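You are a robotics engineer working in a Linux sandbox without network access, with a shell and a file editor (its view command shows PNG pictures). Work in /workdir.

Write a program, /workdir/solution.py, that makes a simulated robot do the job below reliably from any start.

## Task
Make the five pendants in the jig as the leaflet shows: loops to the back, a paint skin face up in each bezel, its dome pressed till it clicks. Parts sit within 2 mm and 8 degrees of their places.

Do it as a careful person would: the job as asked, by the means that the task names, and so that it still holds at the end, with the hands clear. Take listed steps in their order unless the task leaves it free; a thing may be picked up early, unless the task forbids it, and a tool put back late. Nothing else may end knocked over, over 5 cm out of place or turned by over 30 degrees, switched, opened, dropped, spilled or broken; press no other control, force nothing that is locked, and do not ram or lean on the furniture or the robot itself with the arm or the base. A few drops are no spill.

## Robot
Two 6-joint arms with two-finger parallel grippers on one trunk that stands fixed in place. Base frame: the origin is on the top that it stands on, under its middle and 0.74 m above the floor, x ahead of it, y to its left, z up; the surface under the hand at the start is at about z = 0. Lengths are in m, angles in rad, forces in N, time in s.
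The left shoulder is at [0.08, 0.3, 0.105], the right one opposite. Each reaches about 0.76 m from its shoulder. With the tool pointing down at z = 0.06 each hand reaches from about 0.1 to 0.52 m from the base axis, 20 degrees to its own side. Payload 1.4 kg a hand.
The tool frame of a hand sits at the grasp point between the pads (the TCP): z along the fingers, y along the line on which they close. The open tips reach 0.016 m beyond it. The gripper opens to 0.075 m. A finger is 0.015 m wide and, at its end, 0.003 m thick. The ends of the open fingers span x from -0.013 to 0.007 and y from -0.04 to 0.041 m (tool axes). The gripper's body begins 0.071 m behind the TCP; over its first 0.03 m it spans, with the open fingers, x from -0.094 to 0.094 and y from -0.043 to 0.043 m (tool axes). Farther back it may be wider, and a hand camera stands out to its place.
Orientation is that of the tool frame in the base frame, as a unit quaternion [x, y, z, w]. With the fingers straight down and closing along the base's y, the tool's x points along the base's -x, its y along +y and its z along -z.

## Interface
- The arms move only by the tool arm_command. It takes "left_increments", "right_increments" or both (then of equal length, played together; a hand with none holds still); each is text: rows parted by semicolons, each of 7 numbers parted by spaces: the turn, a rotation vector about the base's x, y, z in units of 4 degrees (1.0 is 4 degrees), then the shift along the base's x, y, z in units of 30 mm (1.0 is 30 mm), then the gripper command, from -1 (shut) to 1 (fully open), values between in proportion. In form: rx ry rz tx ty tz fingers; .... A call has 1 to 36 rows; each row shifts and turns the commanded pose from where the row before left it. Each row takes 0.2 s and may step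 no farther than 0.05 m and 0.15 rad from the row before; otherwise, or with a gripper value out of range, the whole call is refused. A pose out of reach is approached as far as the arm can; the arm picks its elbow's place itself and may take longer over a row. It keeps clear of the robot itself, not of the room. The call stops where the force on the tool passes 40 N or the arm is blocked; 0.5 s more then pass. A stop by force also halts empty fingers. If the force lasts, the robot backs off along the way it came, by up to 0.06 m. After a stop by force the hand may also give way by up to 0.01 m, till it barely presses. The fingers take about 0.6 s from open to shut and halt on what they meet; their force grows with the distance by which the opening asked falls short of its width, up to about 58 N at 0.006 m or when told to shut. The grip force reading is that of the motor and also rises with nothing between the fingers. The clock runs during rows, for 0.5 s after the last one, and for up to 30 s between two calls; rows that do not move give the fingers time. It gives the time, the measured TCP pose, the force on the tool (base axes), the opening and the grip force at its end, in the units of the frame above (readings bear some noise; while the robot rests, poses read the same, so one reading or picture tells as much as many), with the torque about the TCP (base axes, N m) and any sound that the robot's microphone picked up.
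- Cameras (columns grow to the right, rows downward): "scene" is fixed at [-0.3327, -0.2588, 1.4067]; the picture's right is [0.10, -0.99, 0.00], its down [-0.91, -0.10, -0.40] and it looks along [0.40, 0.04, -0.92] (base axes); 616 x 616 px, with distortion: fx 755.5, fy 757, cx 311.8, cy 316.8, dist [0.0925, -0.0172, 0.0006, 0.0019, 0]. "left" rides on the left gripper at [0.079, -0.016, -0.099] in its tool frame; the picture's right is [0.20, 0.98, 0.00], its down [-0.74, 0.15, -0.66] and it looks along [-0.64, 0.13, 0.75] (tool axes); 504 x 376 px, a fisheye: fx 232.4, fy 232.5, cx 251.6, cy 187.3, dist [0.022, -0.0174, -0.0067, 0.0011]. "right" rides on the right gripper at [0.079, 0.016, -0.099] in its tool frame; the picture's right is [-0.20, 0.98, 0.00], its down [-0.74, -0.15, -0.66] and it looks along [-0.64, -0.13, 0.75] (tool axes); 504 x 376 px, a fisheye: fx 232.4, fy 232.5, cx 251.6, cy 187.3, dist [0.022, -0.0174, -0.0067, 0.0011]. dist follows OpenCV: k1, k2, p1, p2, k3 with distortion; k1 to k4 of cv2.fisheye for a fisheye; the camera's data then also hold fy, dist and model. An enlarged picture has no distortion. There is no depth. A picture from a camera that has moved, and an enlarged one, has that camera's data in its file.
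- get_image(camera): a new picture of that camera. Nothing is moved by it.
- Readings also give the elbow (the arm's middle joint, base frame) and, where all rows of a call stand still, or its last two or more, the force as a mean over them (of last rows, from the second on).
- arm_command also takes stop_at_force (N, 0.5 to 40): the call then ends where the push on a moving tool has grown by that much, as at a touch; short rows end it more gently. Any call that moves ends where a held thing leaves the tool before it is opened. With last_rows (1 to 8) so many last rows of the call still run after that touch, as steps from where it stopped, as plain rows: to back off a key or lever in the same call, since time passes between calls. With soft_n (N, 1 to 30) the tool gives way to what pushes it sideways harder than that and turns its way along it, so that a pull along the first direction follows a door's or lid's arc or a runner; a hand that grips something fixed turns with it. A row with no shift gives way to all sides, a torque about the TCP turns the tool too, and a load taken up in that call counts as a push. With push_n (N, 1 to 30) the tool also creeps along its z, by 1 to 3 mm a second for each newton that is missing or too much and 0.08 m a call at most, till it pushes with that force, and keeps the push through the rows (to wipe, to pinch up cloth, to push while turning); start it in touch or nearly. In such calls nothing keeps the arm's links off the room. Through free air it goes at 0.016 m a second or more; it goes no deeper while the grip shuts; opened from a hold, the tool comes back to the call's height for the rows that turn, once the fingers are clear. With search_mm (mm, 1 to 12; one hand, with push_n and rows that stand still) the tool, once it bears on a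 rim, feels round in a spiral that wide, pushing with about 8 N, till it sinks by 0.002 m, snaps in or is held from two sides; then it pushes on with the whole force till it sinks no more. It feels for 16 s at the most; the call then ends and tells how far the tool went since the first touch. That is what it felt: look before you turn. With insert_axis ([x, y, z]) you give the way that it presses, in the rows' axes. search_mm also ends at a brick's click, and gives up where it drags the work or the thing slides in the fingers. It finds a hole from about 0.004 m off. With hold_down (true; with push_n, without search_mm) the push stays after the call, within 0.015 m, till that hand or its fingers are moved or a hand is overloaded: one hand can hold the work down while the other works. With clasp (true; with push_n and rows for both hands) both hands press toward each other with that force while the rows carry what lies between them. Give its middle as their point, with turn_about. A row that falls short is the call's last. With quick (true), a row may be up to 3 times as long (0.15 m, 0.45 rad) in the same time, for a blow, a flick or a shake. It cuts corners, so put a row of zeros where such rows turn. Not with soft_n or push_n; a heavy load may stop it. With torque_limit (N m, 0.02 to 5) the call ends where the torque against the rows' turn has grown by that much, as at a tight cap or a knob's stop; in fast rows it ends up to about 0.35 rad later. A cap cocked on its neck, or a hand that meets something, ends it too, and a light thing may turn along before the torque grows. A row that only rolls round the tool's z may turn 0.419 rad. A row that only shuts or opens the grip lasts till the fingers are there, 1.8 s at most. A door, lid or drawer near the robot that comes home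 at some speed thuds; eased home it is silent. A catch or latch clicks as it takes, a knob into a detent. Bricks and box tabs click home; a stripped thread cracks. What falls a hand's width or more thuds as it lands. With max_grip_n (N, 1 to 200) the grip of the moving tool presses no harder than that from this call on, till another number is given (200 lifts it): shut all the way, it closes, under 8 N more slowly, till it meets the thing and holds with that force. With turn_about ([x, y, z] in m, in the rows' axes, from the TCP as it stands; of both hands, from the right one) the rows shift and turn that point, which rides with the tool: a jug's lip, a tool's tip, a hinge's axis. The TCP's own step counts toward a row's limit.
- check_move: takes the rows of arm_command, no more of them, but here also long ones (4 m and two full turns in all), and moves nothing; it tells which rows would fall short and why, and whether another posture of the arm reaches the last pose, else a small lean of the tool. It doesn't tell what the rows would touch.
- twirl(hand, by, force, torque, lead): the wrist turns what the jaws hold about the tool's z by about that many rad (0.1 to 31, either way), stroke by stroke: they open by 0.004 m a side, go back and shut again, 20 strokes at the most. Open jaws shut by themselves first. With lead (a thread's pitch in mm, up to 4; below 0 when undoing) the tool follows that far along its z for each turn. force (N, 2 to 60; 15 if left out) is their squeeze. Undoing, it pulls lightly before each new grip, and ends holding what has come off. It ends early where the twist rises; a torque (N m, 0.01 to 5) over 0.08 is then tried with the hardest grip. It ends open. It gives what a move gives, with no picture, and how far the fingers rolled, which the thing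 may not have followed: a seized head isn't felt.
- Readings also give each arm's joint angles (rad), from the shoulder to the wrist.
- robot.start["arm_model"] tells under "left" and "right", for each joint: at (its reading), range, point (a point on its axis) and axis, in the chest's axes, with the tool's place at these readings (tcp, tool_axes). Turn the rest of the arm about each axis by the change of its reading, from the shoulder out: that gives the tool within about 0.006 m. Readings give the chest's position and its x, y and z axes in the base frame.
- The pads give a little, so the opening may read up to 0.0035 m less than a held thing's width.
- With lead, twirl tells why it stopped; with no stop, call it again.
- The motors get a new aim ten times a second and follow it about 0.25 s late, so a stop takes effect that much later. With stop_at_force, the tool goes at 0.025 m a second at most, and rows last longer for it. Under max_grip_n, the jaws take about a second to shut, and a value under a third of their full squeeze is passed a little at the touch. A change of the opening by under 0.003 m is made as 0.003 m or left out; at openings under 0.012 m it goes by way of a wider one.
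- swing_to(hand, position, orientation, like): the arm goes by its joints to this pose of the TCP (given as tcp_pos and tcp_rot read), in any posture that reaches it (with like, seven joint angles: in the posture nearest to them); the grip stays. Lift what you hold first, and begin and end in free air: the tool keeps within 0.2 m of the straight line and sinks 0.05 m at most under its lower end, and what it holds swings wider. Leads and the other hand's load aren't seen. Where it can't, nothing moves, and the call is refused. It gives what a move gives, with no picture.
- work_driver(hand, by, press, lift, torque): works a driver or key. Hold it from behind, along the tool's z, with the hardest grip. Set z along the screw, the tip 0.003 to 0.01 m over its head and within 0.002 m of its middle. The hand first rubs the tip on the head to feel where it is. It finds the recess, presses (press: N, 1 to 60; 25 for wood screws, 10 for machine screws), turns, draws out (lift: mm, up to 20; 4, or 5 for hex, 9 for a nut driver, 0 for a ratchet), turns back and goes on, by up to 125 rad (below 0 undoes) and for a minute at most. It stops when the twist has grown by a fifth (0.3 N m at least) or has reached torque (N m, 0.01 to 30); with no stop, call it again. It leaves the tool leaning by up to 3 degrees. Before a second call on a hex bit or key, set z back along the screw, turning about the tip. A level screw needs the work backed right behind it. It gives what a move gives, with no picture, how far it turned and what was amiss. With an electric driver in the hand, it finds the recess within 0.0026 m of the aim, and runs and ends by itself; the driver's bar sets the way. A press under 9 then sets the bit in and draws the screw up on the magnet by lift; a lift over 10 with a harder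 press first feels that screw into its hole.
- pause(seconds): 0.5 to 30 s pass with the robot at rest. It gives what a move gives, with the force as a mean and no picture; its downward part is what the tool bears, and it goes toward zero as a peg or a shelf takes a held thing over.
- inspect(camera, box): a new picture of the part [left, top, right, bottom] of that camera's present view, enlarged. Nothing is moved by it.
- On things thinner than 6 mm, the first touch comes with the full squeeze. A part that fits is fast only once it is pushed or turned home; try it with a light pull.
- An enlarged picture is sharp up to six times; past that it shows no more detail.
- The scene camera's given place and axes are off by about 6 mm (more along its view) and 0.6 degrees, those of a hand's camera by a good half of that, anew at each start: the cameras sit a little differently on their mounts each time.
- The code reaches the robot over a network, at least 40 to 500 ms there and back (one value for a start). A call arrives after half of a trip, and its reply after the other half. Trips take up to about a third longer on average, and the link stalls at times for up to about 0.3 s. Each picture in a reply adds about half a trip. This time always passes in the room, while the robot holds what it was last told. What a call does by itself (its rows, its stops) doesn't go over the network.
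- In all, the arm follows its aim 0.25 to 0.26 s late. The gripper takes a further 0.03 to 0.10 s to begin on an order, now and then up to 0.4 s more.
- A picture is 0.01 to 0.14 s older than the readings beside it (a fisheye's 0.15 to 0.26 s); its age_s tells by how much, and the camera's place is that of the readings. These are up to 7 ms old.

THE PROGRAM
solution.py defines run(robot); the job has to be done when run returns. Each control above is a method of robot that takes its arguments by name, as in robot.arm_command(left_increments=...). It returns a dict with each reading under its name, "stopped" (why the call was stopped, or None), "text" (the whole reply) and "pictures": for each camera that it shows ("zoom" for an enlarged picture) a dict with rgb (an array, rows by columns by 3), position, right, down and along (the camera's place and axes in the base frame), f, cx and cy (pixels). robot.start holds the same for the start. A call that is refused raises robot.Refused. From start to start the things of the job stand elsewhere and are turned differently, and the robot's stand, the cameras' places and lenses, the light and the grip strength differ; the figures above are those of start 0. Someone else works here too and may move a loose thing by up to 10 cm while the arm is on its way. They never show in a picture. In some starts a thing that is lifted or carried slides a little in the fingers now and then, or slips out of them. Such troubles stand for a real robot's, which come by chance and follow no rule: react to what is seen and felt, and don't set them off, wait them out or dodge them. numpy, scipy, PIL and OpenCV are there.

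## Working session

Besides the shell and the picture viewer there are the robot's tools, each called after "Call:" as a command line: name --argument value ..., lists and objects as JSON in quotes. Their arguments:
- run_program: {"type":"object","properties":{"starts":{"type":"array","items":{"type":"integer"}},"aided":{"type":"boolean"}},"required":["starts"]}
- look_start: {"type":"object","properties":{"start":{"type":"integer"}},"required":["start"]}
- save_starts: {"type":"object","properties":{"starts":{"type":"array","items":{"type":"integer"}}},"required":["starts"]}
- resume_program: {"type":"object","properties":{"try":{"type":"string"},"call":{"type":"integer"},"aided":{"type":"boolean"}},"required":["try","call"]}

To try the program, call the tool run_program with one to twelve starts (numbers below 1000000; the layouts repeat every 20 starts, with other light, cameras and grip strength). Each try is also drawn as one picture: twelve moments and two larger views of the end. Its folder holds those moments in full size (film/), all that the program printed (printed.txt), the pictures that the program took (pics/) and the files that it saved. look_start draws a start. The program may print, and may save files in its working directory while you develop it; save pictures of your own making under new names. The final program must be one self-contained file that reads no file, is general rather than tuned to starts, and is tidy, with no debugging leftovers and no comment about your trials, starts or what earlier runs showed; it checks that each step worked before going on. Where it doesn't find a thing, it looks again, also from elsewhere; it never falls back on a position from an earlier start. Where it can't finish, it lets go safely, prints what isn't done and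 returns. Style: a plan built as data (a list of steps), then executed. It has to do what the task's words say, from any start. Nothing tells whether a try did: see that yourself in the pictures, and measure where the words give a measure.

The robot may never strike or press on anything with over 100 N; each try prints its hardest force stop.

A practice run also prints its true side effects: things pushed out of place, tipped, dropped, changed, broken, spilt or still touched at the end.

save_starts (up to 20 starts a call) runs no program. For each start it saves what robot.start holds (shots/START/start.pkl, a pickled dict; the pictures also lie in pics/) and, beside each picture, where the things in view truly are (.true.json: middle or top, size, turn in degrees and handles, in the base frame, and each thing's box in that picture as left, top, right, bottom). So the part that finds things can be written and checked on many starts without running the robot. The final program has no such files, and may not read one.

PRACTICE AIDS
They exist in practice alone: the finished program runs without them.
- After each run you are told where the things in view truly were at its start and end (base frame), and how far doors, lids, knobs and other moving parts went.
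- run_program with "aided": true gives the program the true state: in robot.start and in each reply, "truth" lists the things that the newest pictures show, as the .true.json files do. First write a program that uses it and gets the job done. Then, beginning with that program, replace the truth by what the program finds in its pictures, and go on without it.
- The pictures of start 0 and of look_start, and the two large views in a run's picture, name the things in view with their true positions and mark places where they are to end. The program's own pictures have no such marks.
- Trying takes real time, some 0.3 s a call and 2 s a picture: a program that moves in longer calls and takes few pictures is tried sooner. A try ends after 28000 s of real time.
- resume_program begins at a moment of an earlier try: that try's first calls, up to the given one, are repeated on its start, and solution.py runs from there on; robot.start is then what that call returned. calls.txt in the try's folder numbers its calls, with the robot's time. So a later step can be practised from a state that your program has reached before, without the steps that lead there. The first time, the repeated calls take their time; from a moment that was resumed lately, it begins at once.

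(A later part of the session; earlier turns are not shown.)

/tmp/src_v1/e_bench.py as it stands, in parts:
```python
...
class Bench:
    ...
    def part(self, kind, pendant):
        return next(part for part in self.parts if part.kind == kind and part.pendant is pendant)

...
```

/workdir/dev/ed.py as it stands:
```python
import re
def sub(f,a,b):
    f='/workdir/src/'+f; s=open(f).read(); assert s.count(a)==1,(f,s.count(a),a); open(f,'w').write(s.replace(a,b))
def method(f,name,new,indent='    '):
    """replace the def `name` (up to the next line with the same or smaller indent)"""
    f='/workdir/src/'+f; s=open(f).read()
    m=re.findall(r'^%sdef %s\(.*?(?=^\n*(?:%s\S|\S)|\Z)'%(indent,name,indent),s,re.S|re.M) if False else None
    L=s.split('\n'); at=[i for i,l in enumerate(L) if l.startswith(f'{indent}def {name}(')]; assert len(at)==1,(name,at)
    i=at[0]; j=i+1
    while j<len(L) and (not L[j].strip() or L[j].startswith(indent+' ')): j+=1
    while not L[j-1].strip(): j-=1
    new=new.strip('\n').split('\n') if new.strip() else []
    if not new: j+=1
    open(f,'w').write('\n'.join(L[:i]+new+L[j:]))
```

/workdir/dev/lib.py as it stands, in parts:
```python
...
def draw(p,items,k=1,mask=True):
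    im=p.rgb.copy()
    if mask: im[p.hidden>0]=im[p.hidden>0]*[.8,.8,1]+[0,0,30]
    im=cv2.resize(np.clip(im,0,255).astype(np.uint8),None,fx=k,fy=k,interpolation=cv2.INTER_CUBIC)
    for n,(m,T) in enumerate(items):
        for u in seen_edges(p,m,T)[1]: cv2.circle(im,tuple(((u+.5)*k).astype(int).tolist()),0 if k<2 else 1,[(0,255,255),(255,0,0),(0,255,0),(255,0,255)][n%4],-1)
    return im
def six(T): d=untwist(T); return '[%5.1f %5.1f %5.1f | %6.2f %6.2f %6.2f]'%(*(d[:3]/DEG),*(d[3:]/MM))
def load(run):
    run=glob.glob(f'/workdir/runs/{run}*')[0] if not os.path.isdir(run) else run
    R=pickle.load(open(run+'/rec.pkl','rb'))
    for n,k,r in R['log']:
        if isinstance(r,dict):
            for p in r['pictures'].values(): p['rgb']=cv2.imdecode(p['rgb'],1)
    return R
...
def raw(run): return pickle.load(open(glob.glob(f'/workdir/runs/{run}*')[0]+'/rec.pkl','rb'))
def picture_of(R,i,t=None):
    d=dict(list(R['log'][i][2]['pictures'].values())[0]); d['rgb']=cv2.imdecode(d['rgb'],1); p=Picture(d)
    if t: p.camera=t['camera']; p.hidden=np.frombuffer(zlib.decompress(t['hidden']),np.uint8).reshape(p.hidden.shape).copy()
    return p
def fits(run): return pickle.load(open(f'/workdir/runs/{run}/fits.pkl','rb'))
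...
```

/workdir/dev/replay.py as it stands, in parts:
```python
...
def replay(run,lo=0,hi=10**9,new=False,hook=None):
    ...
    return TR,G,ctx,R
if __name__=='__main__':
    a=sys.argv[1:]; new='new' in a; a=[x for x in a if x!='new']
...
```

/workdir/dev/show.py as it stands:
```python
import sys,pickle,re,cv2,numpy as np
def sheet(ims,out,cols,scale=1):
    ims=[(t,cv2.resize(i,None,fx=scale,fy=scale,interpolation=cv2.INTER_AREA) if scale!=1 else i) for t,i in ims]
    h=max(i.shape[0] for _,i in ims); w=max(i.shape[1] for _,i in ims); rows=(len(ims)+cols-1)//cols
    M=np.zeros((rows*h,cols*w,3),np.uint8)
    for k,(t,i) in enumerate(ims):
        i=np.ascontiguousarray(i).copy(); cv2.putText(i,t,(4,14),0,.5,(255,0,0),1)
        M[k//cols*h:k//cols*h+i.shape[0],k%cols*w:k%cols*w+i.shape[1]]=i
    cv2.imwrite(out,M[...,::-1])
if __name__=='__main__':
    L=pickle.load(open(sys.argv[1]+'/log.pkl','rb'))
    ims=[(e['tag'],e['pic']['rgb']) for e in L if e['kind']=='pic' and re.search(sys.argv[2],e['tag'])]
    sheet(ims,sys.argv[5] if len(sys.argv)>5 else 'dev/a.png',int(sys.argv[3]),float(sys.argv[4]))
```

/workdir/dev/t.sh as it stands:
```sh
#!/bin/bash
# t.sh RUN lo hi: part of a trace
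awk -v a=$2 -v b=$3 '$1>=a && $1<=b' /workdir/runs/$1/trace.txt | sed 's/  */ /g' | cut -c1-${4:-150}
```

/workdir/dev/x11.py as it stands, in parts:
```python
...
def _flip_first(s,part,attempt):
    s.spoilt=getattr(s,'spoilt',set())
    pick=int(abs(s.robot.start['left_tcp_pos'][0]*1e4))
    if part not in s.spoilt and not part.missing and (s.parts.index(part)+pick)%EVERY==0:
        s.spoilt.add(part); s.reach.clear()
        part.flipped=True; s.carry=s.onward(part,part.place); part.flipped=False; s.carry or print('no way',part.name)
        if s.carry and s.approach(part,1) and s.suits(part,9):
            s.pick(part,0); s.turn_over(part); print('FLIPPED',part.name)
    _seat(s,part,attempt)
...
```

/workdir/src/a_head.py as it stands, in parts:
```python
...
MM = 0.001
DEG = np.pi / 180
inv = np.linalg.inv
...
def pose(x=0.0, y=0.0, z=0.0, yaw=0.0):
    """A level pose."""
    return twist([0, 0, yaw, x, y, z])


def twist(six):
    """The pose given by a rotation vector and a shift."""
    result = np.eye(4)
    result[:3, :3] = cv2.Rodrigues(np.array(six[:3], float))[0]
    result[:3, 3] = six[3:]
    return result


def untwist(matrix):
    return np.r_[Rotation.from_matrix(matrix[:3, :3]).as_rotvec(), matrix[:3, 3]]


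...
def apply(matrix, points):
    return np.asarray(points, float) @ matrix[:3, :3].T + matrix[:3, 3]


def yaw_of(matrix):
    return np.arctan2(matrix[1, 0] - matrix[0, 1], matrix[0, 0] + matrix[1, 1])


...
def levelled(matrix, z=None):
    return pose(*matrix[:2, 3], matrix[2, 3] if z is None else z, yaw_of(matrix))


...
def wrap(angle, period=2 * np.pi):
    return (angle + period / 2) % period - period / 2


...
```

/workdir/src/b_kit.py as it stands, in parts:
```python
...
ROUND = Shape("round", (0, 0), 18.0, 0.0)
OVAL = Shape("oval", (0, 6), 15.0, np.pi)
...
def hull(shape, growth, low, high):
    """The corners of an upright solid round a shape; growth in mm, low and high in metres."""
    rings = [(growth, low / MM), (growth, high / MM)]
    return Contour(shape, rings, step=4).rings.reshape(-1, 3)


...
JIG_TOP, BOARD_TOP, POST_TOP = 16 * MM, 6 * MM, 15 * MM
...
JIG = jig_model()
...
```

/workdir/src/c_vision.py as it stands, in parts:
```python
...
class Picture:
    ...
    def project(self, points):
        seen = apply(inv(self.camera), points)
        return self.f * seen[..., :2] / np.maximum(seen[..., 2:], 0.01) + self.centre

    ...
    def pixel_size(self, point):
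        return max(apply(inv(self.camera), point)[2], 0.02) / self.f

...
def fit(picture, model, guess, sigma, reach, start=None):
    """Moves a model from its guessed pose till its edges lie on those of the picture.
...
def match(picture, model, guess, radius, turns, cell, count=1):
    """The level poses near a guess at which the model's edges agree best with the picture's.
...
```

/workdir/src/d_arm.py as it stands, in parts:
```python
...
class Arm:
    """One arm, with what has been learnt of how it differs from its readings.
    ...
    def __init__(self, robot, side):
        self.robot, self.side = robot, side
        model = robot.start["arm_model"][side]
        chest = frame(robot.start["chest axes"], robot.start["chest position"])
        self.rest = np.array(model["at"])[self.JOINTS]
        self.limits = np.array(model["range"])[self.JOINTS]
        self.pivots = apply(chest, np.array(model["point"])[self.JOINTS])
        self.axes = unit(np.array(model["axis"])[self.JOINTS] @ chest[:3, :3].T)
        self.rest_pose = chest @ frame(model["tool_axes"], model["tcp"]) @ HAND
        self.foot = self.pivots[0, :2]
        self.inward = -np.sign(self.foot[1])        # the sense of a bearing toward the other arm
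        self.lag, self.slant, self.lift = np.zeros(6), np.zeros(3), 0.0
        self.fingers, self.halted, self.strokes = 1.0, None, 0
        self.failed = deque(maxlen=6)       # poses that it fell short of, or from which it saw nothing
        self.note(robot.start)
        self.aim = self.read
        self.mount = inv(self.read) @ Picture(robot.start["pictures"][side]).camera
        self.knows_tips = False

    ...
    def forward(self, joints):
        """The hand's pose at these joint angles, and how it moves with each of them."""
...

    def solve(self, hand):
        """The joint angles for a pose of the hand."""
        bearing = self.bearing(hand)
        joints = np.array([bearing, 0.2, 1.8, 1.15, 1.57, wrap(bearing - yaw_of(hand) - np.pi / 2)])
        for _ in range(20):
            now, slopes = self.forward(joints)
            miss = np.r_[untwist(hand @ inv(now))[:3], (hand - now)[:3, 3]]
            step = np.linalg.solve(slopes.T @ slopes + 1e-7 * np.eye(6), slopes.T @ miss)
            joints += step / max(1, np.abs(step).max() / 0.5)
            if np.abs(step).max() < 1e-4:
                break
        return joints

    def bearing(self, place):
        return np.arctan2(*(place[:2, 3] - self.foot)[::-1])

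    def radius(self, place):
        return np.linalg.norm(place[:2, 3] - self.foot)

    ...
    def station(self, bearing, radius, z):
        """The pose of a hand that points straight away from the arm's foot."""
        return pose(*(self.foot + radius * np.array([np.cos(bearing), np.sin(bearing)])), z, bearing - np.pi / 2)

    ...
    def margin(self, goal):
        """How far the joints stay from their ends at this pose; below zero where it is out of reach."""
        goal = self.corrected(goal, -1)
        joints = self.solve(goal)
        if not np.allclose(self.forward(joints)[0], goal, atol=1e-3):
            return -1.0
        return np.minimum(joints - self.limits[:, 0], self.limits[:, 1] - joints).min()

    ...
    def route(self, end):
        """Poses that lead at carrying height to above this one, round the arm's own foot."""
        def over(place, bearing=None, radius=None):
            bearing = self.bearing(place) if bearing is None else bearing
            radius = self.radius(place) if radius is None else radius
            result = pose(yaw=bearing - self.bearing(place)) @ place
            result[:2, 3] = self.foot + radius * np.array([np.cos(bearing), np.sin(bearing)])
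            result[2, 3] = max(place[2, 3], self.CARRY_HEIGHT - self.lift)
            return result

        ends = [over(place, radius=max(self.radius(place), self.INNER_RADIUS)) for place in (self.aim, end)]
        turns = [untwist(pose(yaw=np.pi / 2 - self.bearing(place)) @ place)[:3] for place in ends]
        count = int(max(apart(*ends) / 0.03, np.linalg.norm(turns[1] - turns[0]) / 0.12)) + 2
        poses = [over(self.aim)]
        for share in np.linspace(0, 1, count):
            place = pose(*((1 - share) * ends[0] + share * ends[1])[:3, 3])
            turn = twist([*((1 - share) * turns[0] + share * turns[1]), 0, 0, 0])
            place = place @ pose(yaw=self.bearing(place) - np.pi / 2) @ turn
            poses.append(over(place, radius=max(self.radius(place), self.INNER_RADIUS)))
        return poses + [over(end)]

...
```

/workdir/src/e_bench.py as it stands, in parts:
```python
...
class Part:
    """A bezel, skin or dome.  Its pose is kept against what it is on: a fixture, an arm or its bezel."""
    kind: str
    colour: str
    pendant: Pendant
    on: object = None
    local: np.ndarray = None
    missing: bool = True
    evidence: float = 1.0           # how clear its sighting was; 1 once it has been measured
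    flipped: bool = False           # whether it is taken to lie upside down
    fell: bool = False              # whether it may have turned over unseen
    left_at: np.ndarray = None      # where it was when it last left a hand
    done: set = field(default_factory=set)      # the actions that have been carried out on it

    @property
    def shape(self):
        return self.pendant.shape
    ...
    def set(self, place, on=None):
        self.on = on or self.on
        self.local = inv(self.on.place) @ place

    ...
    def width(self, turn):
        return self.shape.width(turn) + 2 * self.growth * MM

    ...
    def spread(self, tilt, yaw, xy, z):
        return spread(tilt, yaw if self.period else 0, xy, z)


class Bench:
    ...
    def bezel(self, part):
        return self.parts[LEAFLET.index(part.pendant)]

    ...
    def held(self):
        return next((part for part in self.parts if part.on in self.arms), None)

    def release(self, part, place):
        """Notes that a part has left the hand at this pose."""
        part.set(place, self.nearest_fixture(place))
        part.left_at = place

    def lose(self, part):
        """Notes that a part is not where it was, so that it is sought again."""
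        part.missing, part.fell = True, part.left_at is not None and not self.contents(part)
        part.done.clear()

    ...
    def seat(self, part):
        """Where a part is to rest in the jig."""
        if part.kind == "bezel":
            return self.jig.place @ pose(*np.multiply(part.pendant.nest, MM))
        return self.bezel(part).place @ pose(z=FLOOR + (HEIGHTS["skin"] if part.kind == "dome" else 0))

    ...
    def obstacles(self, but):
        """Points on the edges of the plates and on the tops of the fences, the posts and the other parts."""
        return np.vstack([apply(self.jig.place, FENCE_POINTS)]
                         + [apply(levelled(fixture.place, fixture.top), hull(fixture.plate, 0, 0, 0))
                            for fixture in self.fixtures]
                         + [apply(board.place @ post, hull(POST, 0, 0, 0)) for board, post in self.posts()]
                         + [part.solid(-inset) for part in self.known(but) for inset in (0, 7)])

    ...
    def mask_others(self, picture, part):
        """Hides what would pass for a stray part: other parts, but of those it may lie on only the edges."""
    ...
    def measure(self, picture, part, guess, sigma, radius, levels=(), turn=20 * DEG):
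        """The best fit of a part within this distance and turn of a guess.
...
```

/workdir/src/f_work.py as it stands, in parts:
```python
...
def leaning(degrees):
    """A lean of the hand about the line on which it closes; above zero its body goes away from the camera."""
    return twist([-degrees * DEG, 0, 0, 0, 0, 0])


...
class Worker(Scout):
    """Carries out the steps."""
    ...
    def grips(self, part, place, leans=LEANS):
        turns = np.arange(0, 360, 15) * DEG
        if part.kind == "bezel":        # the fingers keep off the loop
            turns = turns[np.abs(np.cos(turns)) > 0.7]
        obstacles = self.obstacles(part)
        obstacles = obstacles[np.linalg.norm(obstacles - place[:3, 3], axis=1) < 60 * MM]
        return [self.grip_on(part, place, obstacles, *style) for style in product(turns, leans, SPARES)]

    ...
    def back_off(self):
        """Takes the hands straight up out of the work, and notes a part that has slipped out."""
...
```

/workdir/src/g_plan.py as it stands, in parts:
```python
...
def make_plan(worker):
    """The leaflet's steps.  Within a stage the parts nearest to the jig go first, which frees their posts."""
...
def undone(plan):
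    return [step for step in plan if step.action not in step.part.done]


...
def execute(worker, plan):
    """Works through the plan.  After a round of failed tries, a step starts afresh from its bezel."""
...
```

View /workdir/dev/a.png

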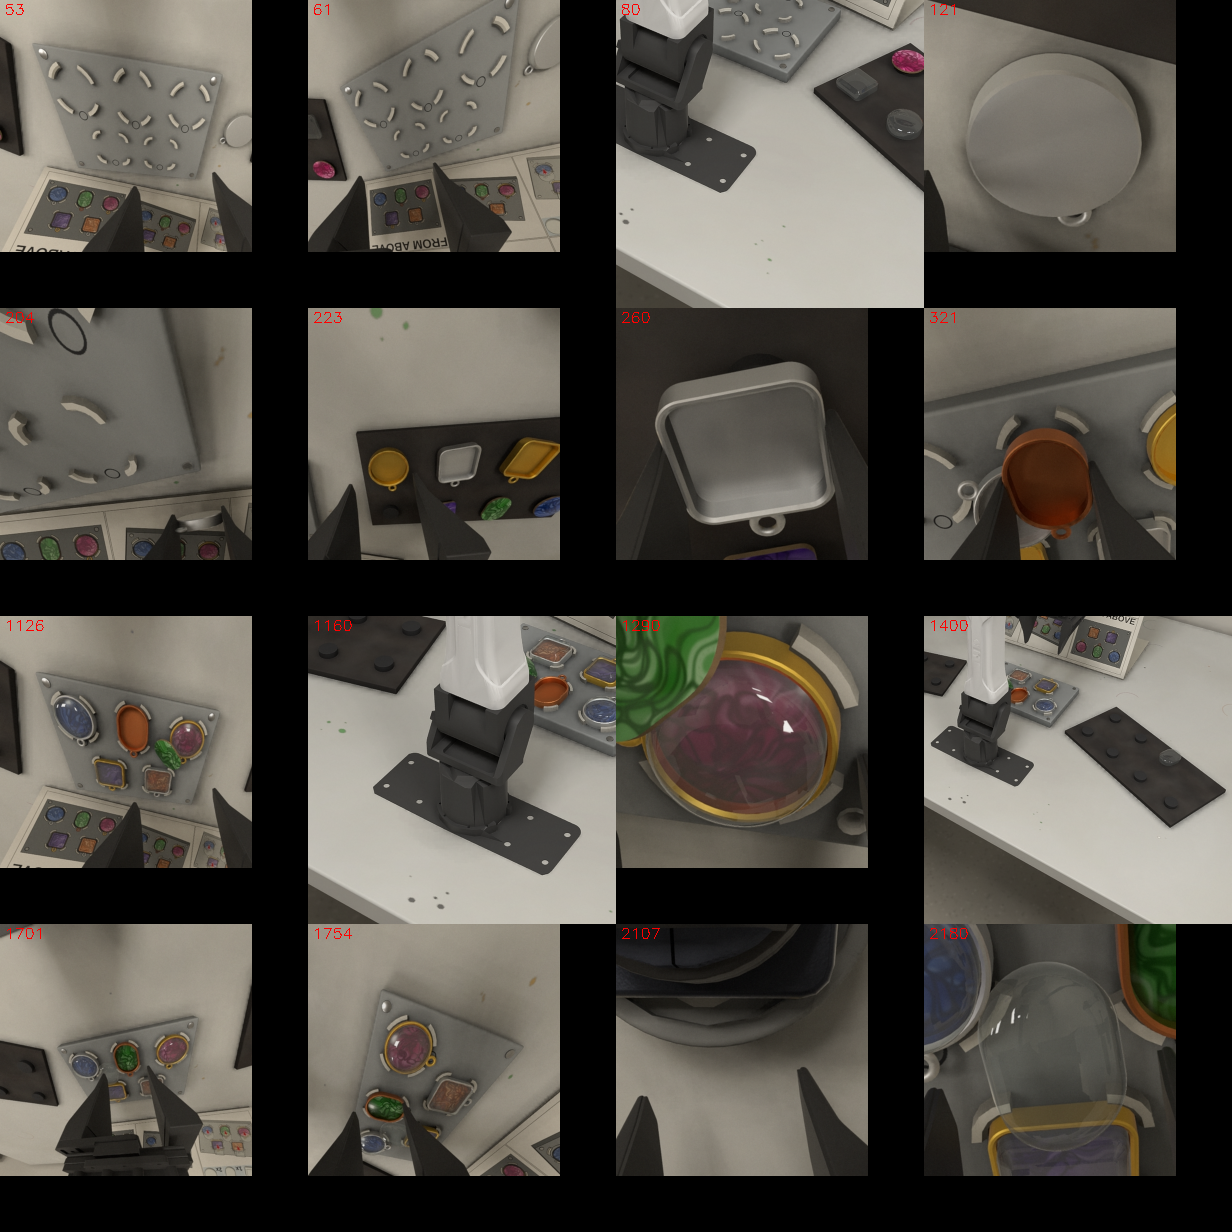

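```bash
cd /workdir/dev && ./t.sh 045_start73 86 100 175 | grep -v 'within\|fit ro\|fit JIG' | head -20; OMP_NUM_THREADS=1 python3 - <<'E'
from lib import *
R=raw('045_start73')
for i in (86,87,88,92,93):
    m,k,r=R['log'][i]
    if m=='arm_command':
        rows=np.array([[float(v) for v in x.split()] for x in list(k.values())[0].split(';')])
        print(i,len(rows),r['right_tcp_pos'],r['right_joint angles'])
        if i in(87,93): print(np.c_[np.cumsum(rows[:,:3],0)*4,np.cumsum(rows[:,3:6],0)*30].round(0)[::2].astype(int).tolist()); print(r['stopped'][:400])
    else: print(i,m)
print(R['start']['arm_model']['right']['range'])
E
```

```text
86 choose gold round bezel^ right turn 30 lean 30 spare 7.0 tips 6.0 cost 0.0 spin 0 POST
86 == approach gold round bezel 
87 play {} w 55.1 F [2.6, -3.4, 1.6] z 5.6 stopped in row 31 (right hand): the force on the tool passed its limit stops so far: 1, the hardest at 40 N
87 PRINT To seat the gold round bezel: the right arm was halted: stopped in row 31 (right hand): the force on the tool passed its limit at 40 N (the readings are from after th
88 play {} w 54.9 F [0.8, -2.3, 0.5] z 47.0 stops so far: 1, the hardest at 40 N
88 choose gold round bezel^ right turn 30 lean 30 spare 7.0 tips 6.0 cost 0.0 spin 0 POST
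88 == approach gold round bezel 
89 play {} w 54.9 F [1.5, -1.7, 0.6] z 60.9 stops so far: 1, the hardest at 40 N
90 play {} w 54.9 F [0.9, -0.8, 1.7] z 46.9 stops so far: 1, the hardest at 40 N
90 lower r [ 217.1 -676.3 46. ] [ 0.5 -0.4 -0.0 | 0.61 0.49 1.34] lag [-4 15 -3 3 8 -4]
91 fit BOARD 0.99/156 x1 [ 1.4 -0.9 0.4 | -3.12 -5.53 -5.73] register
92 locate ro-bezel^ True 0.82/136 x54 [ -0.4 0.0 148.9 | -0.73 -0.07 -4.37] sight tilt 0 z 10.6
92 choose gold round bezel^ right turn 30 lean 30 spare 7.0 tips 6.0 cost 0.0 spin 0 POST
92 == approach gold round bezel 
93 play {} w 54.9 F [-0.3, -0.2, 0.9] z 9.2 stopped in row 13 (right hand): the force on the tool passed its limit stops so far: 2, the hardest at 40 N
93 PRINT To seat the gold round bezel: the right arm was halted: stopped in row 13 (right hand): the force on the tool passed its limit at 40 N (the readings are from after th
94 play {} w 54.9 F [1.6, -2.0, 0.1] z 46.0 stops so far: 2, the hardest at 40 N
94 choose silver square bezel right turn 0 lean 0 spare 7.0 tips 4.5 cost 0.0 spin 0 seat
94 == approach silver square bezel 
95 play {} w 51.8 F [1.9, -0.4, -0.4] z 64.8 stops so far: 2, the hardest at 40 N
86 4 [0.2158, -0.6752, 0.0595] [-1.271, 0.468, 0.0, 1.504, 1.168, 1.59, 1.937]
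87 36 [0.2494, -0.7325, 0.0287] [-1.073, 1.054, 0.0, 0.635, 1.391, 1.817, 0.005]
[[0, 0, 0, 0, 0, 19], [1, 0, 7, 0, 0, 19], [3, 1, 20, 0, -1, 20], [5, 1, 33, 1, -2, 20], [6, 2, 47, 4, -9, 19], [2, 1, 60, 13, -35, 15], [-3, 1, 73, 27, -67, 10], [-10, 1, 79, 41, -98, 8], [-9, 5, 87, 39, -86, 4], [2, 11, 92, 17, -33, -1], [1, 12, 100, 27, -48, -27], [-6, 10, 104, 50, -96, -75], [2, 15, 109, 27, -45, -28], [6, 19, 117, 15, -19, -5], [0, 17, 121, 43, -67, -53], [0, 18, 126, 44, -68, -53], [7, 23, 130, 20, -23, -4], [3, 23, 138, 40, -52, -12]]
stopped in row 31 (right hand): the force on the tool passed its limit at 40 N (the readings are from after the stop); the commanded pose is now the measured one
88 4 [0.2406, -0.7161, 0.0701] [-1.072, 0.939, 0.0, 0.686, 1.454, 1.817, 0.005]
92 inspect
93 36 [0.2719, -0.742, 0.0296] [-0.951, 1.141, 0.0, 0.527, 1.445, 1.923, -0.714]
[[0, 0, 0, 0, 0, 15], [0, -1, -7, 0, -1, 15], [-3, -4, -17, 4, -7, 13], [-6, -8, -24, 14, -22, 8], [-11, -13, -30, 26, -40, 1], [-15, -19, -35, 42, -66, -29], [-20, -23, -40, 60, -95, -82], [-14, -22, -44, 32, -55, -36], [-14, -24, -48, 29, -55, -35], [-21, -29, -52, 52, -95, -80], [-19, -35, -64, 43, -94, -87], [-18, -41, -76, 36, -95, -90], [-16, -47, -88, 28, -98, -90], [-13, -52, -99, 22, -102, -86], [-11, -58, -111, 16, -108, -79], [-2, -57, -115, 0, -57, -34], [-1, -59, -121, -2, -59, -9], [-1, -62, -130, -2, -76, -1]]
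stopped in row 13 (right hand): the force on the tool passed its limit at 40 N (the readings are from after the stop); the commanded pose is now the measured one
[[-2.58309, 3.01942], [-1.53589, 2.05949], [0.0, 0.0], [0.03491, 3.05433], [-1.53589, 1.53589], [0.03491, 3.10669], [-2.05949, 2.05949]]
```

```bash
cd /workdir/dev && cat > e.py <<'E'
from ed import *
method('d_arm.py','solve','''
    def solve(self, hand):
        """The joint angles for a pose of the hand, or for the nearest one within reach."""
        bearing = self.bearing(hand)
        joints = np.array([bearing, 0.2, 1.8, 1.15, 1.57, wrap(bearing - yaw_of(hand) - np.pi / 2)])
        for _ in range(25):
            now, slopes = self.forward(joints)
            miss = np.r_[untwist(hand @ inv(now))[:3], (hand - now)[:3, 3]]
            damping = 0.15 * np.linalg.norm(miss) + 1e-7
            step = np.linalg.solve(slopes.T @ slopes + damping * np.eye(6), slopes.T @ miss)
            joints += step
            if np.abs(step).max() < 1e-4:
                break
        return joints
''')
sub('d_arm.py','''        turns = [untwist(pose(yaw=np.pi / 2 - self.bearing(place)) @ place)[:3] for place in ends]
''','''        turns = [pose(yaw=np.pi / 2 - self.bearing(place)) @ place for place in ends]
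        turns = [np.r_[untwist(turn @ pose(yaw=-yaw_of(turn)))[:2], yaw_of(turn)] for turn in turns]
''')
sub('d_arm.py','''            turn = twist([*((1 - share) * turns[0] + share * turns[1]), 0, 0, 0])
            place = place @ pose(yaw=self.bearing(place) - np.pi / 2) @ turn
''','''            *lean, yaw = (1 - share) * turns[0] + share * turns[1]
            place = place @ pose(yaw=self.bearing(place) - np.pi / 2) @ twist([*lean, 0, 0, 0, 0]) @ pose(yaw=yaw)
''')
E
python3 e.py; cat lib.py | head -40; OMP_NUM_THREADS=1 python3 - <<'E'
from lib import *
import types,time
R=raw('045_start73')
old={}; m=types.ModuleType('o'); sys.modules['o']=m; exec(compile(''.join(open(f).read() for f in sorted(glob.glob('/workdir/keep/044/*.py'))),'o','exec'),m.__dict__)
class Rb: start=R['start']
a=Arm(Rb,'right'); b=m.Arm(Rb,'right'); rng=np.random.default_rng(0); diff=0; n=0; worst=0; T=[0,0]; dz=[]
for k in range(1500):
    h=a.station(rng.uniform(-1.5,1.5),rng.uniform(.09,.5),rng.uniform(0,.12))@pose(yaw=rng.uniform(-2,2))@leaning(rng.uniform(-30,30))
    t=time.time(); ma=a.margin(h); T[0]+=time.time()-t; t=time.time(); mb=b.margin(h); T[1]+=time.time()-t
    if (ma>0)!=(mb>0) or (ma>0 and abs(ma-mb)>1e-3): diff+=1; print(round(ma,3),round(mb,3),round(a.radius(h),3))
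    if ma==-1: dz.append([(a.forward(a.solve(h))[0]-h)[2,3],(b.forward(b.solve(h))[0]-h)[2,3]])
print(diff,T,len(dz),np.array(dz).min(0))
E
```

```text
import sys,glob,pickle,json,time,os; sys.path.insert(0,'/workdir/dev')
for _f in sorted(glob.glob('/workdir/src/*.py')): exec(compile(open(_f).read(),_f,'exec'))
from show import sheet
def draw(p,items,k=1,mask=True):
    im=p.rgb.copy()
    if mask: im[p.hidden>0]=im[p.hidden>0]*[.8,.8,1]+[0,0,30]
    im=cv2.resize(np.clip(im,0,255).astype(np.uint8),None,fx=k,fy=k,interpolation=cv2.INTER_CUBIC)
    for n,(m,T) in enumerate(items):
        for u in seen_edges(p,m,T)[1]: cv2.circle(im,tuple(((u+.5)*k).astype(int).tolist()),0 if k<2 else 1,[(0,255,255),(255,0,0),(0,255,0),(255,0,255)][n%4],-1)
    return im
def six(T): d=untwist(T); return '[%5.1f %5.1f %5.1f | %6.2f %6.2f %6.2f]'%(*(d[:3]/DEG),*(d[3:]/MM))
def load(run):
    run=glob.glob(f'/workdir/runs/{run}*')[0] if not os.path.isdir(run) else run
    R=pickle.load(open(run+'/rec.pkl','rb'))
    for n,k,r in R['log']:
        if isinstance(r,dict):
            for p in r['pictures'].values(): p['rgb']=cv2.imdecode(p['rgb'],1)
    return R
def pics(R): return [(i,k['camera'],list(r['pictures'].values())[0]) for i,(n,k,r) in enumerate(R['log']) if isinstance(r,dict) and r['pictures']]
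import zlib
def raw(run): return pickle.load(open(glob.glob(f'/workdir/runs/{run}*')[0]+'/rec.pkl','rb'))
def picture_of(R,i,t=None):
    d=dict(list(R['log'][i][2]['pictures'].values())[0]); d['rgb']=cv2.imdecode(d['rgb'],1); p=Picture(d)
    if t: p.camera=t['camera']; p.hidden=np.frombuffer(zlib.decompress(t['hidden']),np.uint8).reshape(p.hidden.shape).copy()
    return p
def fits(run): return pickle.load(open(f'/workdir/runs/{run}/fits.pkl','rb'))
SH={'ro':ROUND,'ov':OVAL,'sq':SQUARE}
0 [2.090620517730713, 1.8107991218566895] 131 [-0.04123073 -0.0467431 ]
```

```bash
cd /workdir/runs && python3 - <<'E'
import glob,re
for f in sorted(glob.glob('0[1-4]*/trace.txt')):
    L=open(f).read().split('\n')
    if any('DROPPED' in l or 'FLIPPED' in l for l in L): continue
    for i,l in enumerate(L):
        m=re.match(r'(\d+) PRINT To seat the (\w+ \w+ \w+): .*(row (\d+).*held th|slipped)',l)
        if not m: continue
        nm=m[2]; nx=next((x for x in L[i:] if 'noticed '+nm in x),''); 
        ch=[x for x in L[i:i+120] if 'choose '+nm in x][:2]
        print(f[:-10],nm,'row',m[4],'|',re.sub(r'\s+',' ',nx.split(nm)[-1])[:28],'| +%d'%(int(nx.split()[0])-int(m[1])) if nx else '',[re.sub(r'.*cost (\S+).*',r'\1',c)[-5:] for c in ch])
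E
```

```text
022_start17 clear round dome row None |  [ 229. -159. 20.] 139 notic | +4 ['9.4', '0.0']
024_start4 clear oval dome row 9 |  [ 282. -316. 16.] -1 notice | +13 ['30.0', '43.4']
024_start4 clear oval dome row None |   []
024_start9 gold square bezel row 12 |  [ 239. -154. 0.] -80 notice | +4 ['2.0', '0.0']
026_start23 green oval skin row 18 |   []
026_start33 silver round bezel row 7 |  [ 273. -140. 7.] -133 notic | +4 ['0.0', '0.0']
026_start33 pink round skin row 18 |   []
026_start34 silver square bezel row 6 |   []
026_start34 gold square bezel row 8 |  [185. -45. 6.] -85 notice_p | +4 ['0.0']
026_start34 pink round skin row 16 |   []
042_start42 gold round bezel row 10 |   ['0.0']
042_start53 silver square bezel row 4 |  [200. -46. 15.] -80 0.61 no | +4 ['0.0']
042_start69 gold round bezel row 5 |   ['0.0']
042_start78 silver round bezel row 8 |   ['0.3']
042_start78 gold round bezel row 4 |  [198. 171. 15.] -99 0.74 no | +4 ['0.0']
042_start78 copper oval bezel row 4 |  [261. 390. 15.] -113 0.79 n | +4 ['0.0']
043_start61 copper oval bezel row 6 |   ['0.0']
043_start61 green oval skin row 16 |   []
043_start65 silver round bezel row 14 |   []
043_start65 copper oval bezel row 15 |  [266. 299. 0.] -82 0.63 not | +6 ['0.0']
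043_start65 blue round skin row 11 | ^ [299. 187. 0.] -90 0.92 no | +4 ['0.0', '0.0']
043_start66 silver round bezel row 13 |  [ 241. -290. 18.] -82 0.87  | +9 ['0.0']
043_start66 clear square dome row 4 |  [ 223. -432. 15.] -109 0.71 | +4 ['0.0', '0.0']
044_start61 copper oval bezel row 18 |   []
044_start61 blue round skin row 8 |  [192. 22. 6.] -90 0.74 noti | +4 ['0.0']
```

```bash
cd /workdir/dev && cat > state.py <<'E'
"""python3 state.py RUN N: the worker's state just after call N of a run -> states/RUN_N.pkl"""
import replay as RP
from lib import *
def grab(run,n):
    TR,G,ctx,R=RP.replay(run,10**9,n); w=ctx['w']; things=w.fixtures+w.arms+w.parts
    S=dict(start=R['start'],key=tuple(R['log'][n][2]['right_tcp_pos'])+tuple(R['log'][n][2]['left_tcp_pos']),run=run,n=n,
        arms=[{k:getattr(a,k) for k in('lag','slant','lift','mount','knows_tips','aim','read','opening','fingers','strokes')} for a in w.arms],
        fixtures=[f.place for f in w.fixtures],away=[a in w.away for a in w.arms],
        parts=[dict({k:getattr(p,k) for k in('local','missing','evidence','flipped','fell','left_at','done')},on=None if p.on is None else things.index(p.on)) for p in w.parts])
    os.makedirs('states',exist_ok=True); pickle.dump(S,open(f'states/{run}_{n}.pkl','wb')); print(run,n,R['log'][n][0],S['key'])
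if __name__=='__main__':
    for n in sys.argv[2:]: grab(sys.argv[1],int(n))
E
cat > restore.py <<'E'

def _restore(w,S):
    things=w.fixtures+w.arms+w.parts
    for a,d in zip(w.arms,S['arms']): vars(a).update(d)
    for f,p in zip(w.fixtures,S['fixtures']): f.place=p
    w.away={a for a,k in zip(w.arms,S['away']) if k}
    for p,d in zip(w.parts,S['parts']): vars(p).update(d,on=None if d['on'] is None else things[d['on']])
    return w
E
cat > xr.py <<'E'

# resume from a saved state; stops when the step for the stray part is done, or after CAP calls
import glob as _glob, pickle as _pk
exec(open('/workdir/dev/restore.py').read())
CAP=260
def run(robot):
    now=np.r_[robot.start['right_tcp_pos'],robot.start['left_tcp_pos']]
    S=min((_pk.load(open(f,'rb')) for f in _glob.glob('/workdir/dev/states/*.pkl')),key=lambda S:abs(now-S['key']).max())
    print('state',S['run'],S['n'],abs(now-S['key']).max().round(4))
    robot.start=S['start']; w=_restore(Worker(robot),S); part=w.held() or next(p for p in w.parts if p.missing); w.back_off()
    plan=[s for s in make_plan(w) if s.part is part and s.action!='check']
    p0=Arm.play
    def play(s,*a,**k):
        if len(robot.log)>CAP: raise SystemError('cap')
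        return p0(s,*a,**k)
    Arm.play=play
    try: execute(w,plan)
    except SystemError: print('Not done: cap')
    print('Not done:' if undone(plan) else 'DONE',part.name,len(robot.log))
E
export OMP_NUM_THREADS=1; (python3 state.py 045_start70 95; python3 state.py 045_start74 134 558; python3 state.py 045_start76 47 ) & (python3 state.py 045_start72 438 472;  python3 state.py 045_start73 52); wait; sed -n '95,99p' ../runs/045_start70/calls.txt | cut -c1-120; ls ../runs/045_start70
```

```text
END log ended
045_start70 95 arm_command (0.2826, -0.1221, 0.08, 0.2819, 0.3001, 0.1345)
END log ended
045_start72 438 arm_command (0.2338, -0.2756, 0.0826, 0.2817, 0.3, 0.1357)
END log ended
END log ended
045_start74 134 arm_command (0.2926, -0.2539, 0.0782, 0.2829, 0.3026, 0.1383)
END log ended
045_start74 558 arm_command (0.2362, -0.2291, 0.0782, 0.2822, 0.3012, 0.1413)
END log ended
045_start73 52 arm_command (0.2338, -0.2143, 0.0794, 0.282, 0.2992, 0.1348)
END log ended
045_start76 47 arm_command (0.2535, -0.2829, 0.0831, 0.2832, 0.2985, 0.1393)
95 168.5 s arm_command
96 172.1 s arm_command
97 173.2 s arm_command
98 175.2 s arm_command
99 179.4 s arm_command
calls.txt
film
film.png
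fits.pkl
pics
printed.txt
rec.pkl
solution.py
trace.txtTraceback (most recent call last):
  File "/workdir/dev/state.py", line 12, in <module>
    for n in sys.argv[2:]: grab(sys.argv[1],int(n))
                           ~~~~^^^^^^^^^^^^^^^^^^^^
  File "/workdir/dev/state.py", line 6, in grab
    S=dict(start=R['start'],key=tuple(R['log'][n][2]['right_tcp_pos'])+tuple(R['log'][n][2]['left_tcp_pos']),run=run,n=n,
                                      ~~~~~~~~~~~~~~^^^^^^^^^^^^^^^^^
KeyError: 'right_tcp_pos'
```

```bash
cd /workdir/dev && export OMP_NUM_THREADS=1; sed -n '100,101p' ../runs/045_start70/calls.txt; (python3 state.py 045_start72 474; python3 state.py 045_start70 123) & (python3 state.py 045_start76 1116 ); wait; cat > g1.py <<'E'
from lib import *
exec(open('restore.py').read())
def world(name):
    S=pickle.load(open(f'states/{name}.pkl','rb'))
    class Rb:
        start=S['start']
        def check_move(s,**k): return dict(text='')
    w=_restore(Worker(Rb()),S); w.make_room=lambda a:None
    return w
if __name__=='__main__':
    w=world('045_start72_474'); p=[q for q in w.parts if q.colour=='green'][0]
    print(six(inv(w.jig.place)@p.place))
    G=sorted(w.grips(p,p.place),key=lambda g:g.cost)
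    for g in G[:14]: print(round(g.turn/DEG),g.lean,g.spare,round(g.cost,1),round(w.arms[1].margin(p.place@g.hand),2))
E
python3 g1.py
```

```text
100 179.4 s inspect
101 179.7 s inspect
END log ended
045_start72 474 arm_command (0.2507, -0.2576, 0.0477, 0.2817, 0.3, 0.1357)
END log ended
045_start70 123 arm_command (0.2403, -0.0649, 0.0415, 0.2819, 0.3003, 0.1347)
END log ended
045_start76 1116 arm_command (0.2367, -0.281, 0.0751, 0.2825, 0.298, 0.1395)
[ -6.8 -17.2  11.7 | -25.06 -15.83   4.65]
240 16 0.007 22.7 0.1
240 24 0.007 22.8 0.22
240 8 0.007 23.6 -0.03
60 -18 0.007 24.0 0.52
240 16 0.0035 24.7 0.1
240 24 0.0035 24.8 0.22
240 8 0.0035 25.5 -0.03
240 0 0.007 25.6 -0.15
60 -12 0.007 25.7 0.47
60 -18 0.0035 25.8 0.52
240 0 0.0035 26.2 -0.15
60 -6 0.007 27.5 0.43
255 16 0.007 27.7 0.38
60 -12 0.0035 27.7 0.47
```

```bash
cd /workdir/dev && cat > g2.py <<'E'
from g1 import *
w=world('045_start72_474'); p=[q for q in w.parts if q.colour=='green'][0]
O=w.obstacles(p); O=O[np.linalg.norm(O-p.place[:3,3],axis=1)<.05]
im=np.full((700,700,3),255,np.uint8); L=inv(levelled(p.place,0))
def px(q): q=apply(L,q); return (int(350+q[0]*8000),int(350-q[1]*8000))
for q in O: cv2.circle(im,px(q),3,(0,0,255) if q[2]<.022 else (255,0,0),-1)
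for k,q in enumerate(apply(p.place,hull(p.shape,0,0,0))[:len(hull(p.shape,0,0,0))//2]):
    cv2.circle(im,px(q),3,(0,160,0),-1); k%2 or cv2.putText(im,'%.0f'%(q[2]*1000),px(q),0,.45,(0,0,0))
cv2.imwrite('a.png',im[...,::-1])
E
OMP_NUM_THREADS=1 python3 g2.py
```

```text
(no output)
```

View /workdir/dev/a.png

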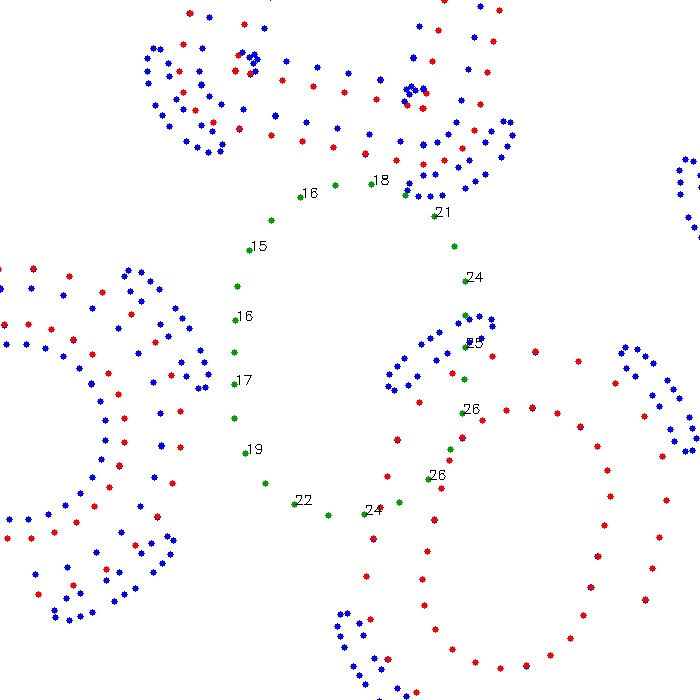

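```bash
cd /workdir/dev && cat > g2.py <<'E'
from g1 import *
w=world('045_start72_474'); p=[q for q in w.parts if q.colour=='green'][0]
O=w.obstacles(p); O=O[np.linalg.norm(O-p.place[:3,3],axis=1)<.06]
for turn in (105,120,135,150,285,300,315,330):
    t=turn*DEG; hand=p.place@pose(z=.0006,yaw=t); x,y,z=apply(inv(hand),O).T/MM; wd=p.width(t)/MM; ab=np.maximum(z,0)
    k=(abs(x)>wd/2-2)&(abs(x)<wd/2+8.5+.2*ab)&(y>-7.5)&(y<7.5+.87*ab)&(z>-1)
    print(turn,round(wd/2,1),np.c_[x,y,z][k][np.argsort(-z[k])][:5].round(1).tolist())
E
OMP_NUM_THREADS=1 python3 g2.py
```

```text
105 20.8 [[31.9, 8.7, 13.3], [30.0, 7.0, 12.5], [28.5, 4.2, 11.4], [26.8, 0.7, 10.2], [29.3, 11.8, 9.1]]
120 20.2 [[30.8, -1.0, 12.5], [28.6, -3.3, 11.4], [26.1, -6.2, 10.2], [30.2, 3.0, 8.6], [29.0, 2.2, 8.1]]
135 19.2 [[28.3, 17.3, 14.6], [24.2, 15.8, 13.1], [19.8, 15.3, 11.7], [25.0, 13.0, 8.8], [25.2, 12.1, 8.8]]
150 18.0 [[27.6, 16.0, 13.3], [27.4, 9.0, 13.1], [24.8, 16.5, 12.4], [23.1, 9.7, 11.7], [19.1, 11.3, 10.4]]
285 20.8 [[-30.0, -7.0, 12.5], [-28.5, -4.2, 11.4], [-26.8, -0.7, 10.2], [-25.2, 2.7, 9.0], [-29.8, 9.3, 8.4]]
300 20.2 [[-30.8, 1.0, 12.5], [-28.6, 3.3, 11.4], [-26.1, 6.2, 10.2], [-28.8, 13.8, 9.6], [-23.6, 9.1, 9.0]]
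315 19.2 [[-29.5, 8.9, 12.5], [-26.7, 10.6, 11.4], [-23.6, 12.8, 10.2], [-20.5, 14.9, 9.0], [-28.5, 5.3, 8.1]]
330 18.0 [[-28.7, 16.4, 13.3], [-26.1, 16.2, 12.5], [-23.1, 17.2, 11.4], [-27.5, -6.0, 8.8], [-27.4, -5.1, 8.8]]
```

```bash
cd /workdir/dev && export OMP_NUM_THREADS=1; ./t.sh 045_start76 1693 2200 140 | grep 'noticed\|True' | grep -v 'within\|fit' | cut -c1-130 | awk 'NR<=12 || NR>22' | head -24; echo; ./t.sh 045_start76 47 125 140 | grep 'noticed\|locate\|==' | cut -c1-120 | head -20; echo;  ./t.sh 045_start76 1116 1300 140 | grep 'noticed\|True' | cut -c1-120 | head -8;  ./t.sh 045_start74 558 700 140 | grep 'noticed\|True' | cut -c1-120 | head -8
```

```text
1749 locate ov-dome True 0.73/74 x2 [ 0.4 0.2 -62.8 | 40.57 -18.65 0.38] notice_stray tilt 0 z 20.4
1749 noticed clear oval dome [ 222. -270. 20.] -152 0.73 notice_stray
1755 locate ov-dome True 0.70/73 x54 [-34.5 9.1 6.5 | -2.95 5.31 -3.08] sight tilt 36 z 17.3
1776 noticed clear oval dome [ 257. -341. 16.] -4 0.26 notice_parts
1784 noticed clear oval dome [ 132. -320. 0.] -86 0.13 notice_parts
1899 noticed clear oval dome [ 257. -341. 16.] -3 0.26 notice_parts
1911 noticed clear oval dome [46. 17. 0.] -94 0.15 notice_parts
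2116 noticed clear oval dome [50. 17. 0.] -86 0.13 notice_parts
2152 noticed clear oval dome [103. 134. 0.] -24 0.12 notice_parts
2161 noticed clear oval dome [ 255. -314. 16.] -88 0.36 notice_parts
2167 locate ov-dome True 0.85/59 x1 [ 0.9 -0.1 -0.1 | -1.07 1.86 1.31] sight tilt 1 z 17.3
2172 locate ov-dome True 0.91/54 x1 [ 0.4 0.0 4.1 | -1.18 -1.18 3.36] sight tilt 1 z 20.6

48 == look_over [ 253. -282.]
51 locate ro-bezel False 0.00/0 x41 [ 0.0 0.0 0.0 | 0.00 0.00 0.00] notice_stray tilt 0 z 20.0
51 locate ro-bezel^ False 0.36/158 x41 [ 0.2 1.3 -165.1 | -83.13 -26.96 3.05] notice_stray tilt 1 z 23.0
51 == look_over [ 253. -232.]
54 noticed silver round bezel^ [ 227. -212. 16.] -180 0.17 notice_parts
55 == approach silver round bezel 
59 locate ro-bezel^ False 0.39/165 x54 [ -0.1 -0.1 18.0 | -1.40 -3.96 0.55] sight tilt 0 z 16.5
59 locate ro-bezel False 0.00/0 x54 [ 0.0 0.0 -0.0 | -0.00 0.00 0.00] sight tilt 0 z 16.0
59 == look_over [ 253. -332.]
62 locate ro-bezel^ False 0.00/0 x41 [ 0.0 0.0 0.0 | 0.00 0.00 0.00] notice_stray tilt 0 z 20.0
62 locate ro-bezel False 0.00/0 x41 [ 0.0 0.0 0.0 | 0.00 0.00 0.00] notice_stray tilt 0 z 20.0
62 == topple [ 253. -282.]
65 == topple [ 253. -232.]
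68 == topple [ 253. -332.]
71 == look_from_scene [ 300. -243.]
74 == look_from_scene [ 300. -403.]
76 == look_from_scene [ 130. -243.]
78 == look_from_scene [ 130. -403.]
80 == look_from_scene [300. -83.]
82 == look_from_scene [130. -83.]

1153 noticed green oval skin^ [ 338. -222. 0.] -10 0.17 notice_parts
1193 noticed green oval skin^ [ 402. -369. -0.] -87 0.40 notice_parts
1206 noticed green oval skin^ [231. -0. 15.] -61 0.24 notice_parts
1269 locate ov-skin^ True 0.89/54 x30 [-18.2 13.1 -4.1 | 82.21 -37.92 -2.29] notice_stray tilt 22 z 1.7
1269 noticed green oval skin^ [ 226. -207. 2.] -94 0.89 notice_stray
1274 locate ov-skin^ True 0.55/110 x54 [ -0.4 1.6 -9.4 | 6.20 0.60 2.23] sight tilt 24 z 2.3
1278 locate ov-skin^ True 0.54/109 x54 [ -0.8 0.9 -4.7 | 1.66 1.47 0.48] sight tilt 25 z 1.9
1282 locate ov-skin^ True 0.66/113 x54 [ 27.3 -1.4 25.2 | -8.41 -3.60 -0.31] sight tilt 15 z 4.4
568 within [ -0.6 0.1 0.4 | 1.49 -1.35 -0.63] True
576 within [ 0.1 0.1 0.1 | -0.32 0.52 -0.10] True
586 within [ 0.4 0.1 1.4 | 0.20 -0.32 0.10] True
590 within [ 0.0 -0.1 0.1 | -0.12 0.08 -0.09] True
597 locate ro-dome True 0.70/67 x41 [-15.5 16.0 1.1 | 54.09 -7.45 -4.72] notice_stray tilt 22 z 15.3
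597 noticed clear round dome [ 225. -284. 15.] -89 0.70 notice_stray
609 locate ro-dome True 0.69/61 x41 [ 3.5 17.6 0.5 | -1.67 -13.55 -1.53] notice_stray tilt 18 z 18.5
609 noticed clear round dome [ 219. -279. 18.] -90 0.69 notice_stray
```

```bash
cd /workdir/dev && export OMP_NUM_THREADS=1; cat > g3.py <<'E'
from g1 import *
def case(state,run,calls,colour,kind,shape,xy):
    w=world(state); R=raw(run); TR=fits(run); p=w.held(); w.release(p,p.place); w.lose(p); ims=[]
    if p.kind!=kind:
        p.set(w.seat(p),w.bezel(p)); p.missing=False; p=[q for q in w.parts if q.kind==kind and q.shape is shape][0]
        w.lose(p); p.fell=True
    for i in calls:
        T=[t for t in TR if t['i']==i]
        if not T: print(i,'none'); continue
        pic=picture_of(R,i,T[0]); pic.hidden=picture_of(R,i,T[0]).hidden
        (_,st),=match(pic,JIG,w.jig.place,.02,[0],1.5*MM); j=fit(pic,JIG,w.jig.place,spread(.1,1,10,.1),3*MM,st); w.jig.place=levelled(j.pose,JIG_TOP)
        w.mask_others(pic,p); g=w.jig.place@pose(xy[0]*MM,xy[1]*MM,4*MM)
        f=w.measure(pic,p,g,(3,10,5,5),11*MM,turn=np.pi)
        print(run,i,'px %.2f'%(pic.pixel_size(g[:3,3])/MM),'faint %.1f'%pic.faint,'%.2f/%d'%(f.support,f.count),six(inv(w.jig.place)@f.pose))
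        im=draw(pic,[(p.model,f.pose)],2); c=(2*pic.project(g[:3,3])).astype(int).clip(150,850); ims.append((str(i),im[c[1]-150:c[1]+150,c[0]-150:c[0]+150]))
    return ims
def strays(run,lo,hi):
    return sorted({int(l.split()[0]) for l in open(f'../runs/{run}/trace.txt') if 'notice_stray' in l and lo<int(l.split()[0])<hi})
ims=case('045_start72_438','045_start72',[447,450],'green','skin',OVAL,(-25,-16))
ims+=case('045_start74_558','045_start74',strays('045_start74',558,700)[:3],'clear','dome',ROUND,(32,-5))
ims+=case('045_start76_1116','045_start76',strays('045_start76',1116,1200)[:3],'green','skin',OVAL,(-38,-12))
ims+=case('045_start76_1116','045_start76',strays('045_start76',1693,1800)[:3],'clear','dome',OVAL,(32,-8))
sheet(ims,'a.png',4,1)
E
python3 g3.py
```

```text
045_start72 447 px 0.63 faint 1.5 0.93/80 [  1.0  -0.6   2.8 | -26.33 -13.02  -4.23]
045_start72 450 px 0.62 faint 1.8 0.90/86 [ -4.0  -5.2   7.2 | -25.41 -15.42   3.05]
045_start74 597 px 0.64 faint 1.6 0.73/74 [  6.1   2.5   0.0 |  33.66  -3.91   4.37]
045_start74 606 px 0.54 faint 1.6 0.00/0 [  0.0   0.0  -0.0 |  32.00  -5.00   4.00]
045_start74 609 px 0.65 faint 1.6 0.85/66 [  0.5  -5.0  -0.0 |  33.11  -4.55   5.33]
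045_start76 1124 px 0.63 faint 1.3 0.64/70 [ -1.0   4.1  52.7 | -46.62 -14.87   2.18]
045_start76 1127 px 0.64 faint 1.5 0.69/62 [  0.2   0.7   0.1 | -37.97  -8.82   0.44]
045_start76 1130 px 0.58 faint 1.4 0.85/68 [ -4.6  26.7  46.8 | -46.14 -13.63   3.57]
045_start76 1746 px 0.63 faint 1.3 0.80/56 [  1.9   1.5   8.9 |  36.41  -7.63  -2.46]
045_start76 1749 px 0.61 faint 1.4 0.80/54 [  0.2   0.3  -0.1 |  34.54  -8.82   2.08]
045_start76 1764 px 0.63 faint 1.4 1.00/57 [  0.4   0.3   6.7 |  35.00  -8.32   0.21]
```

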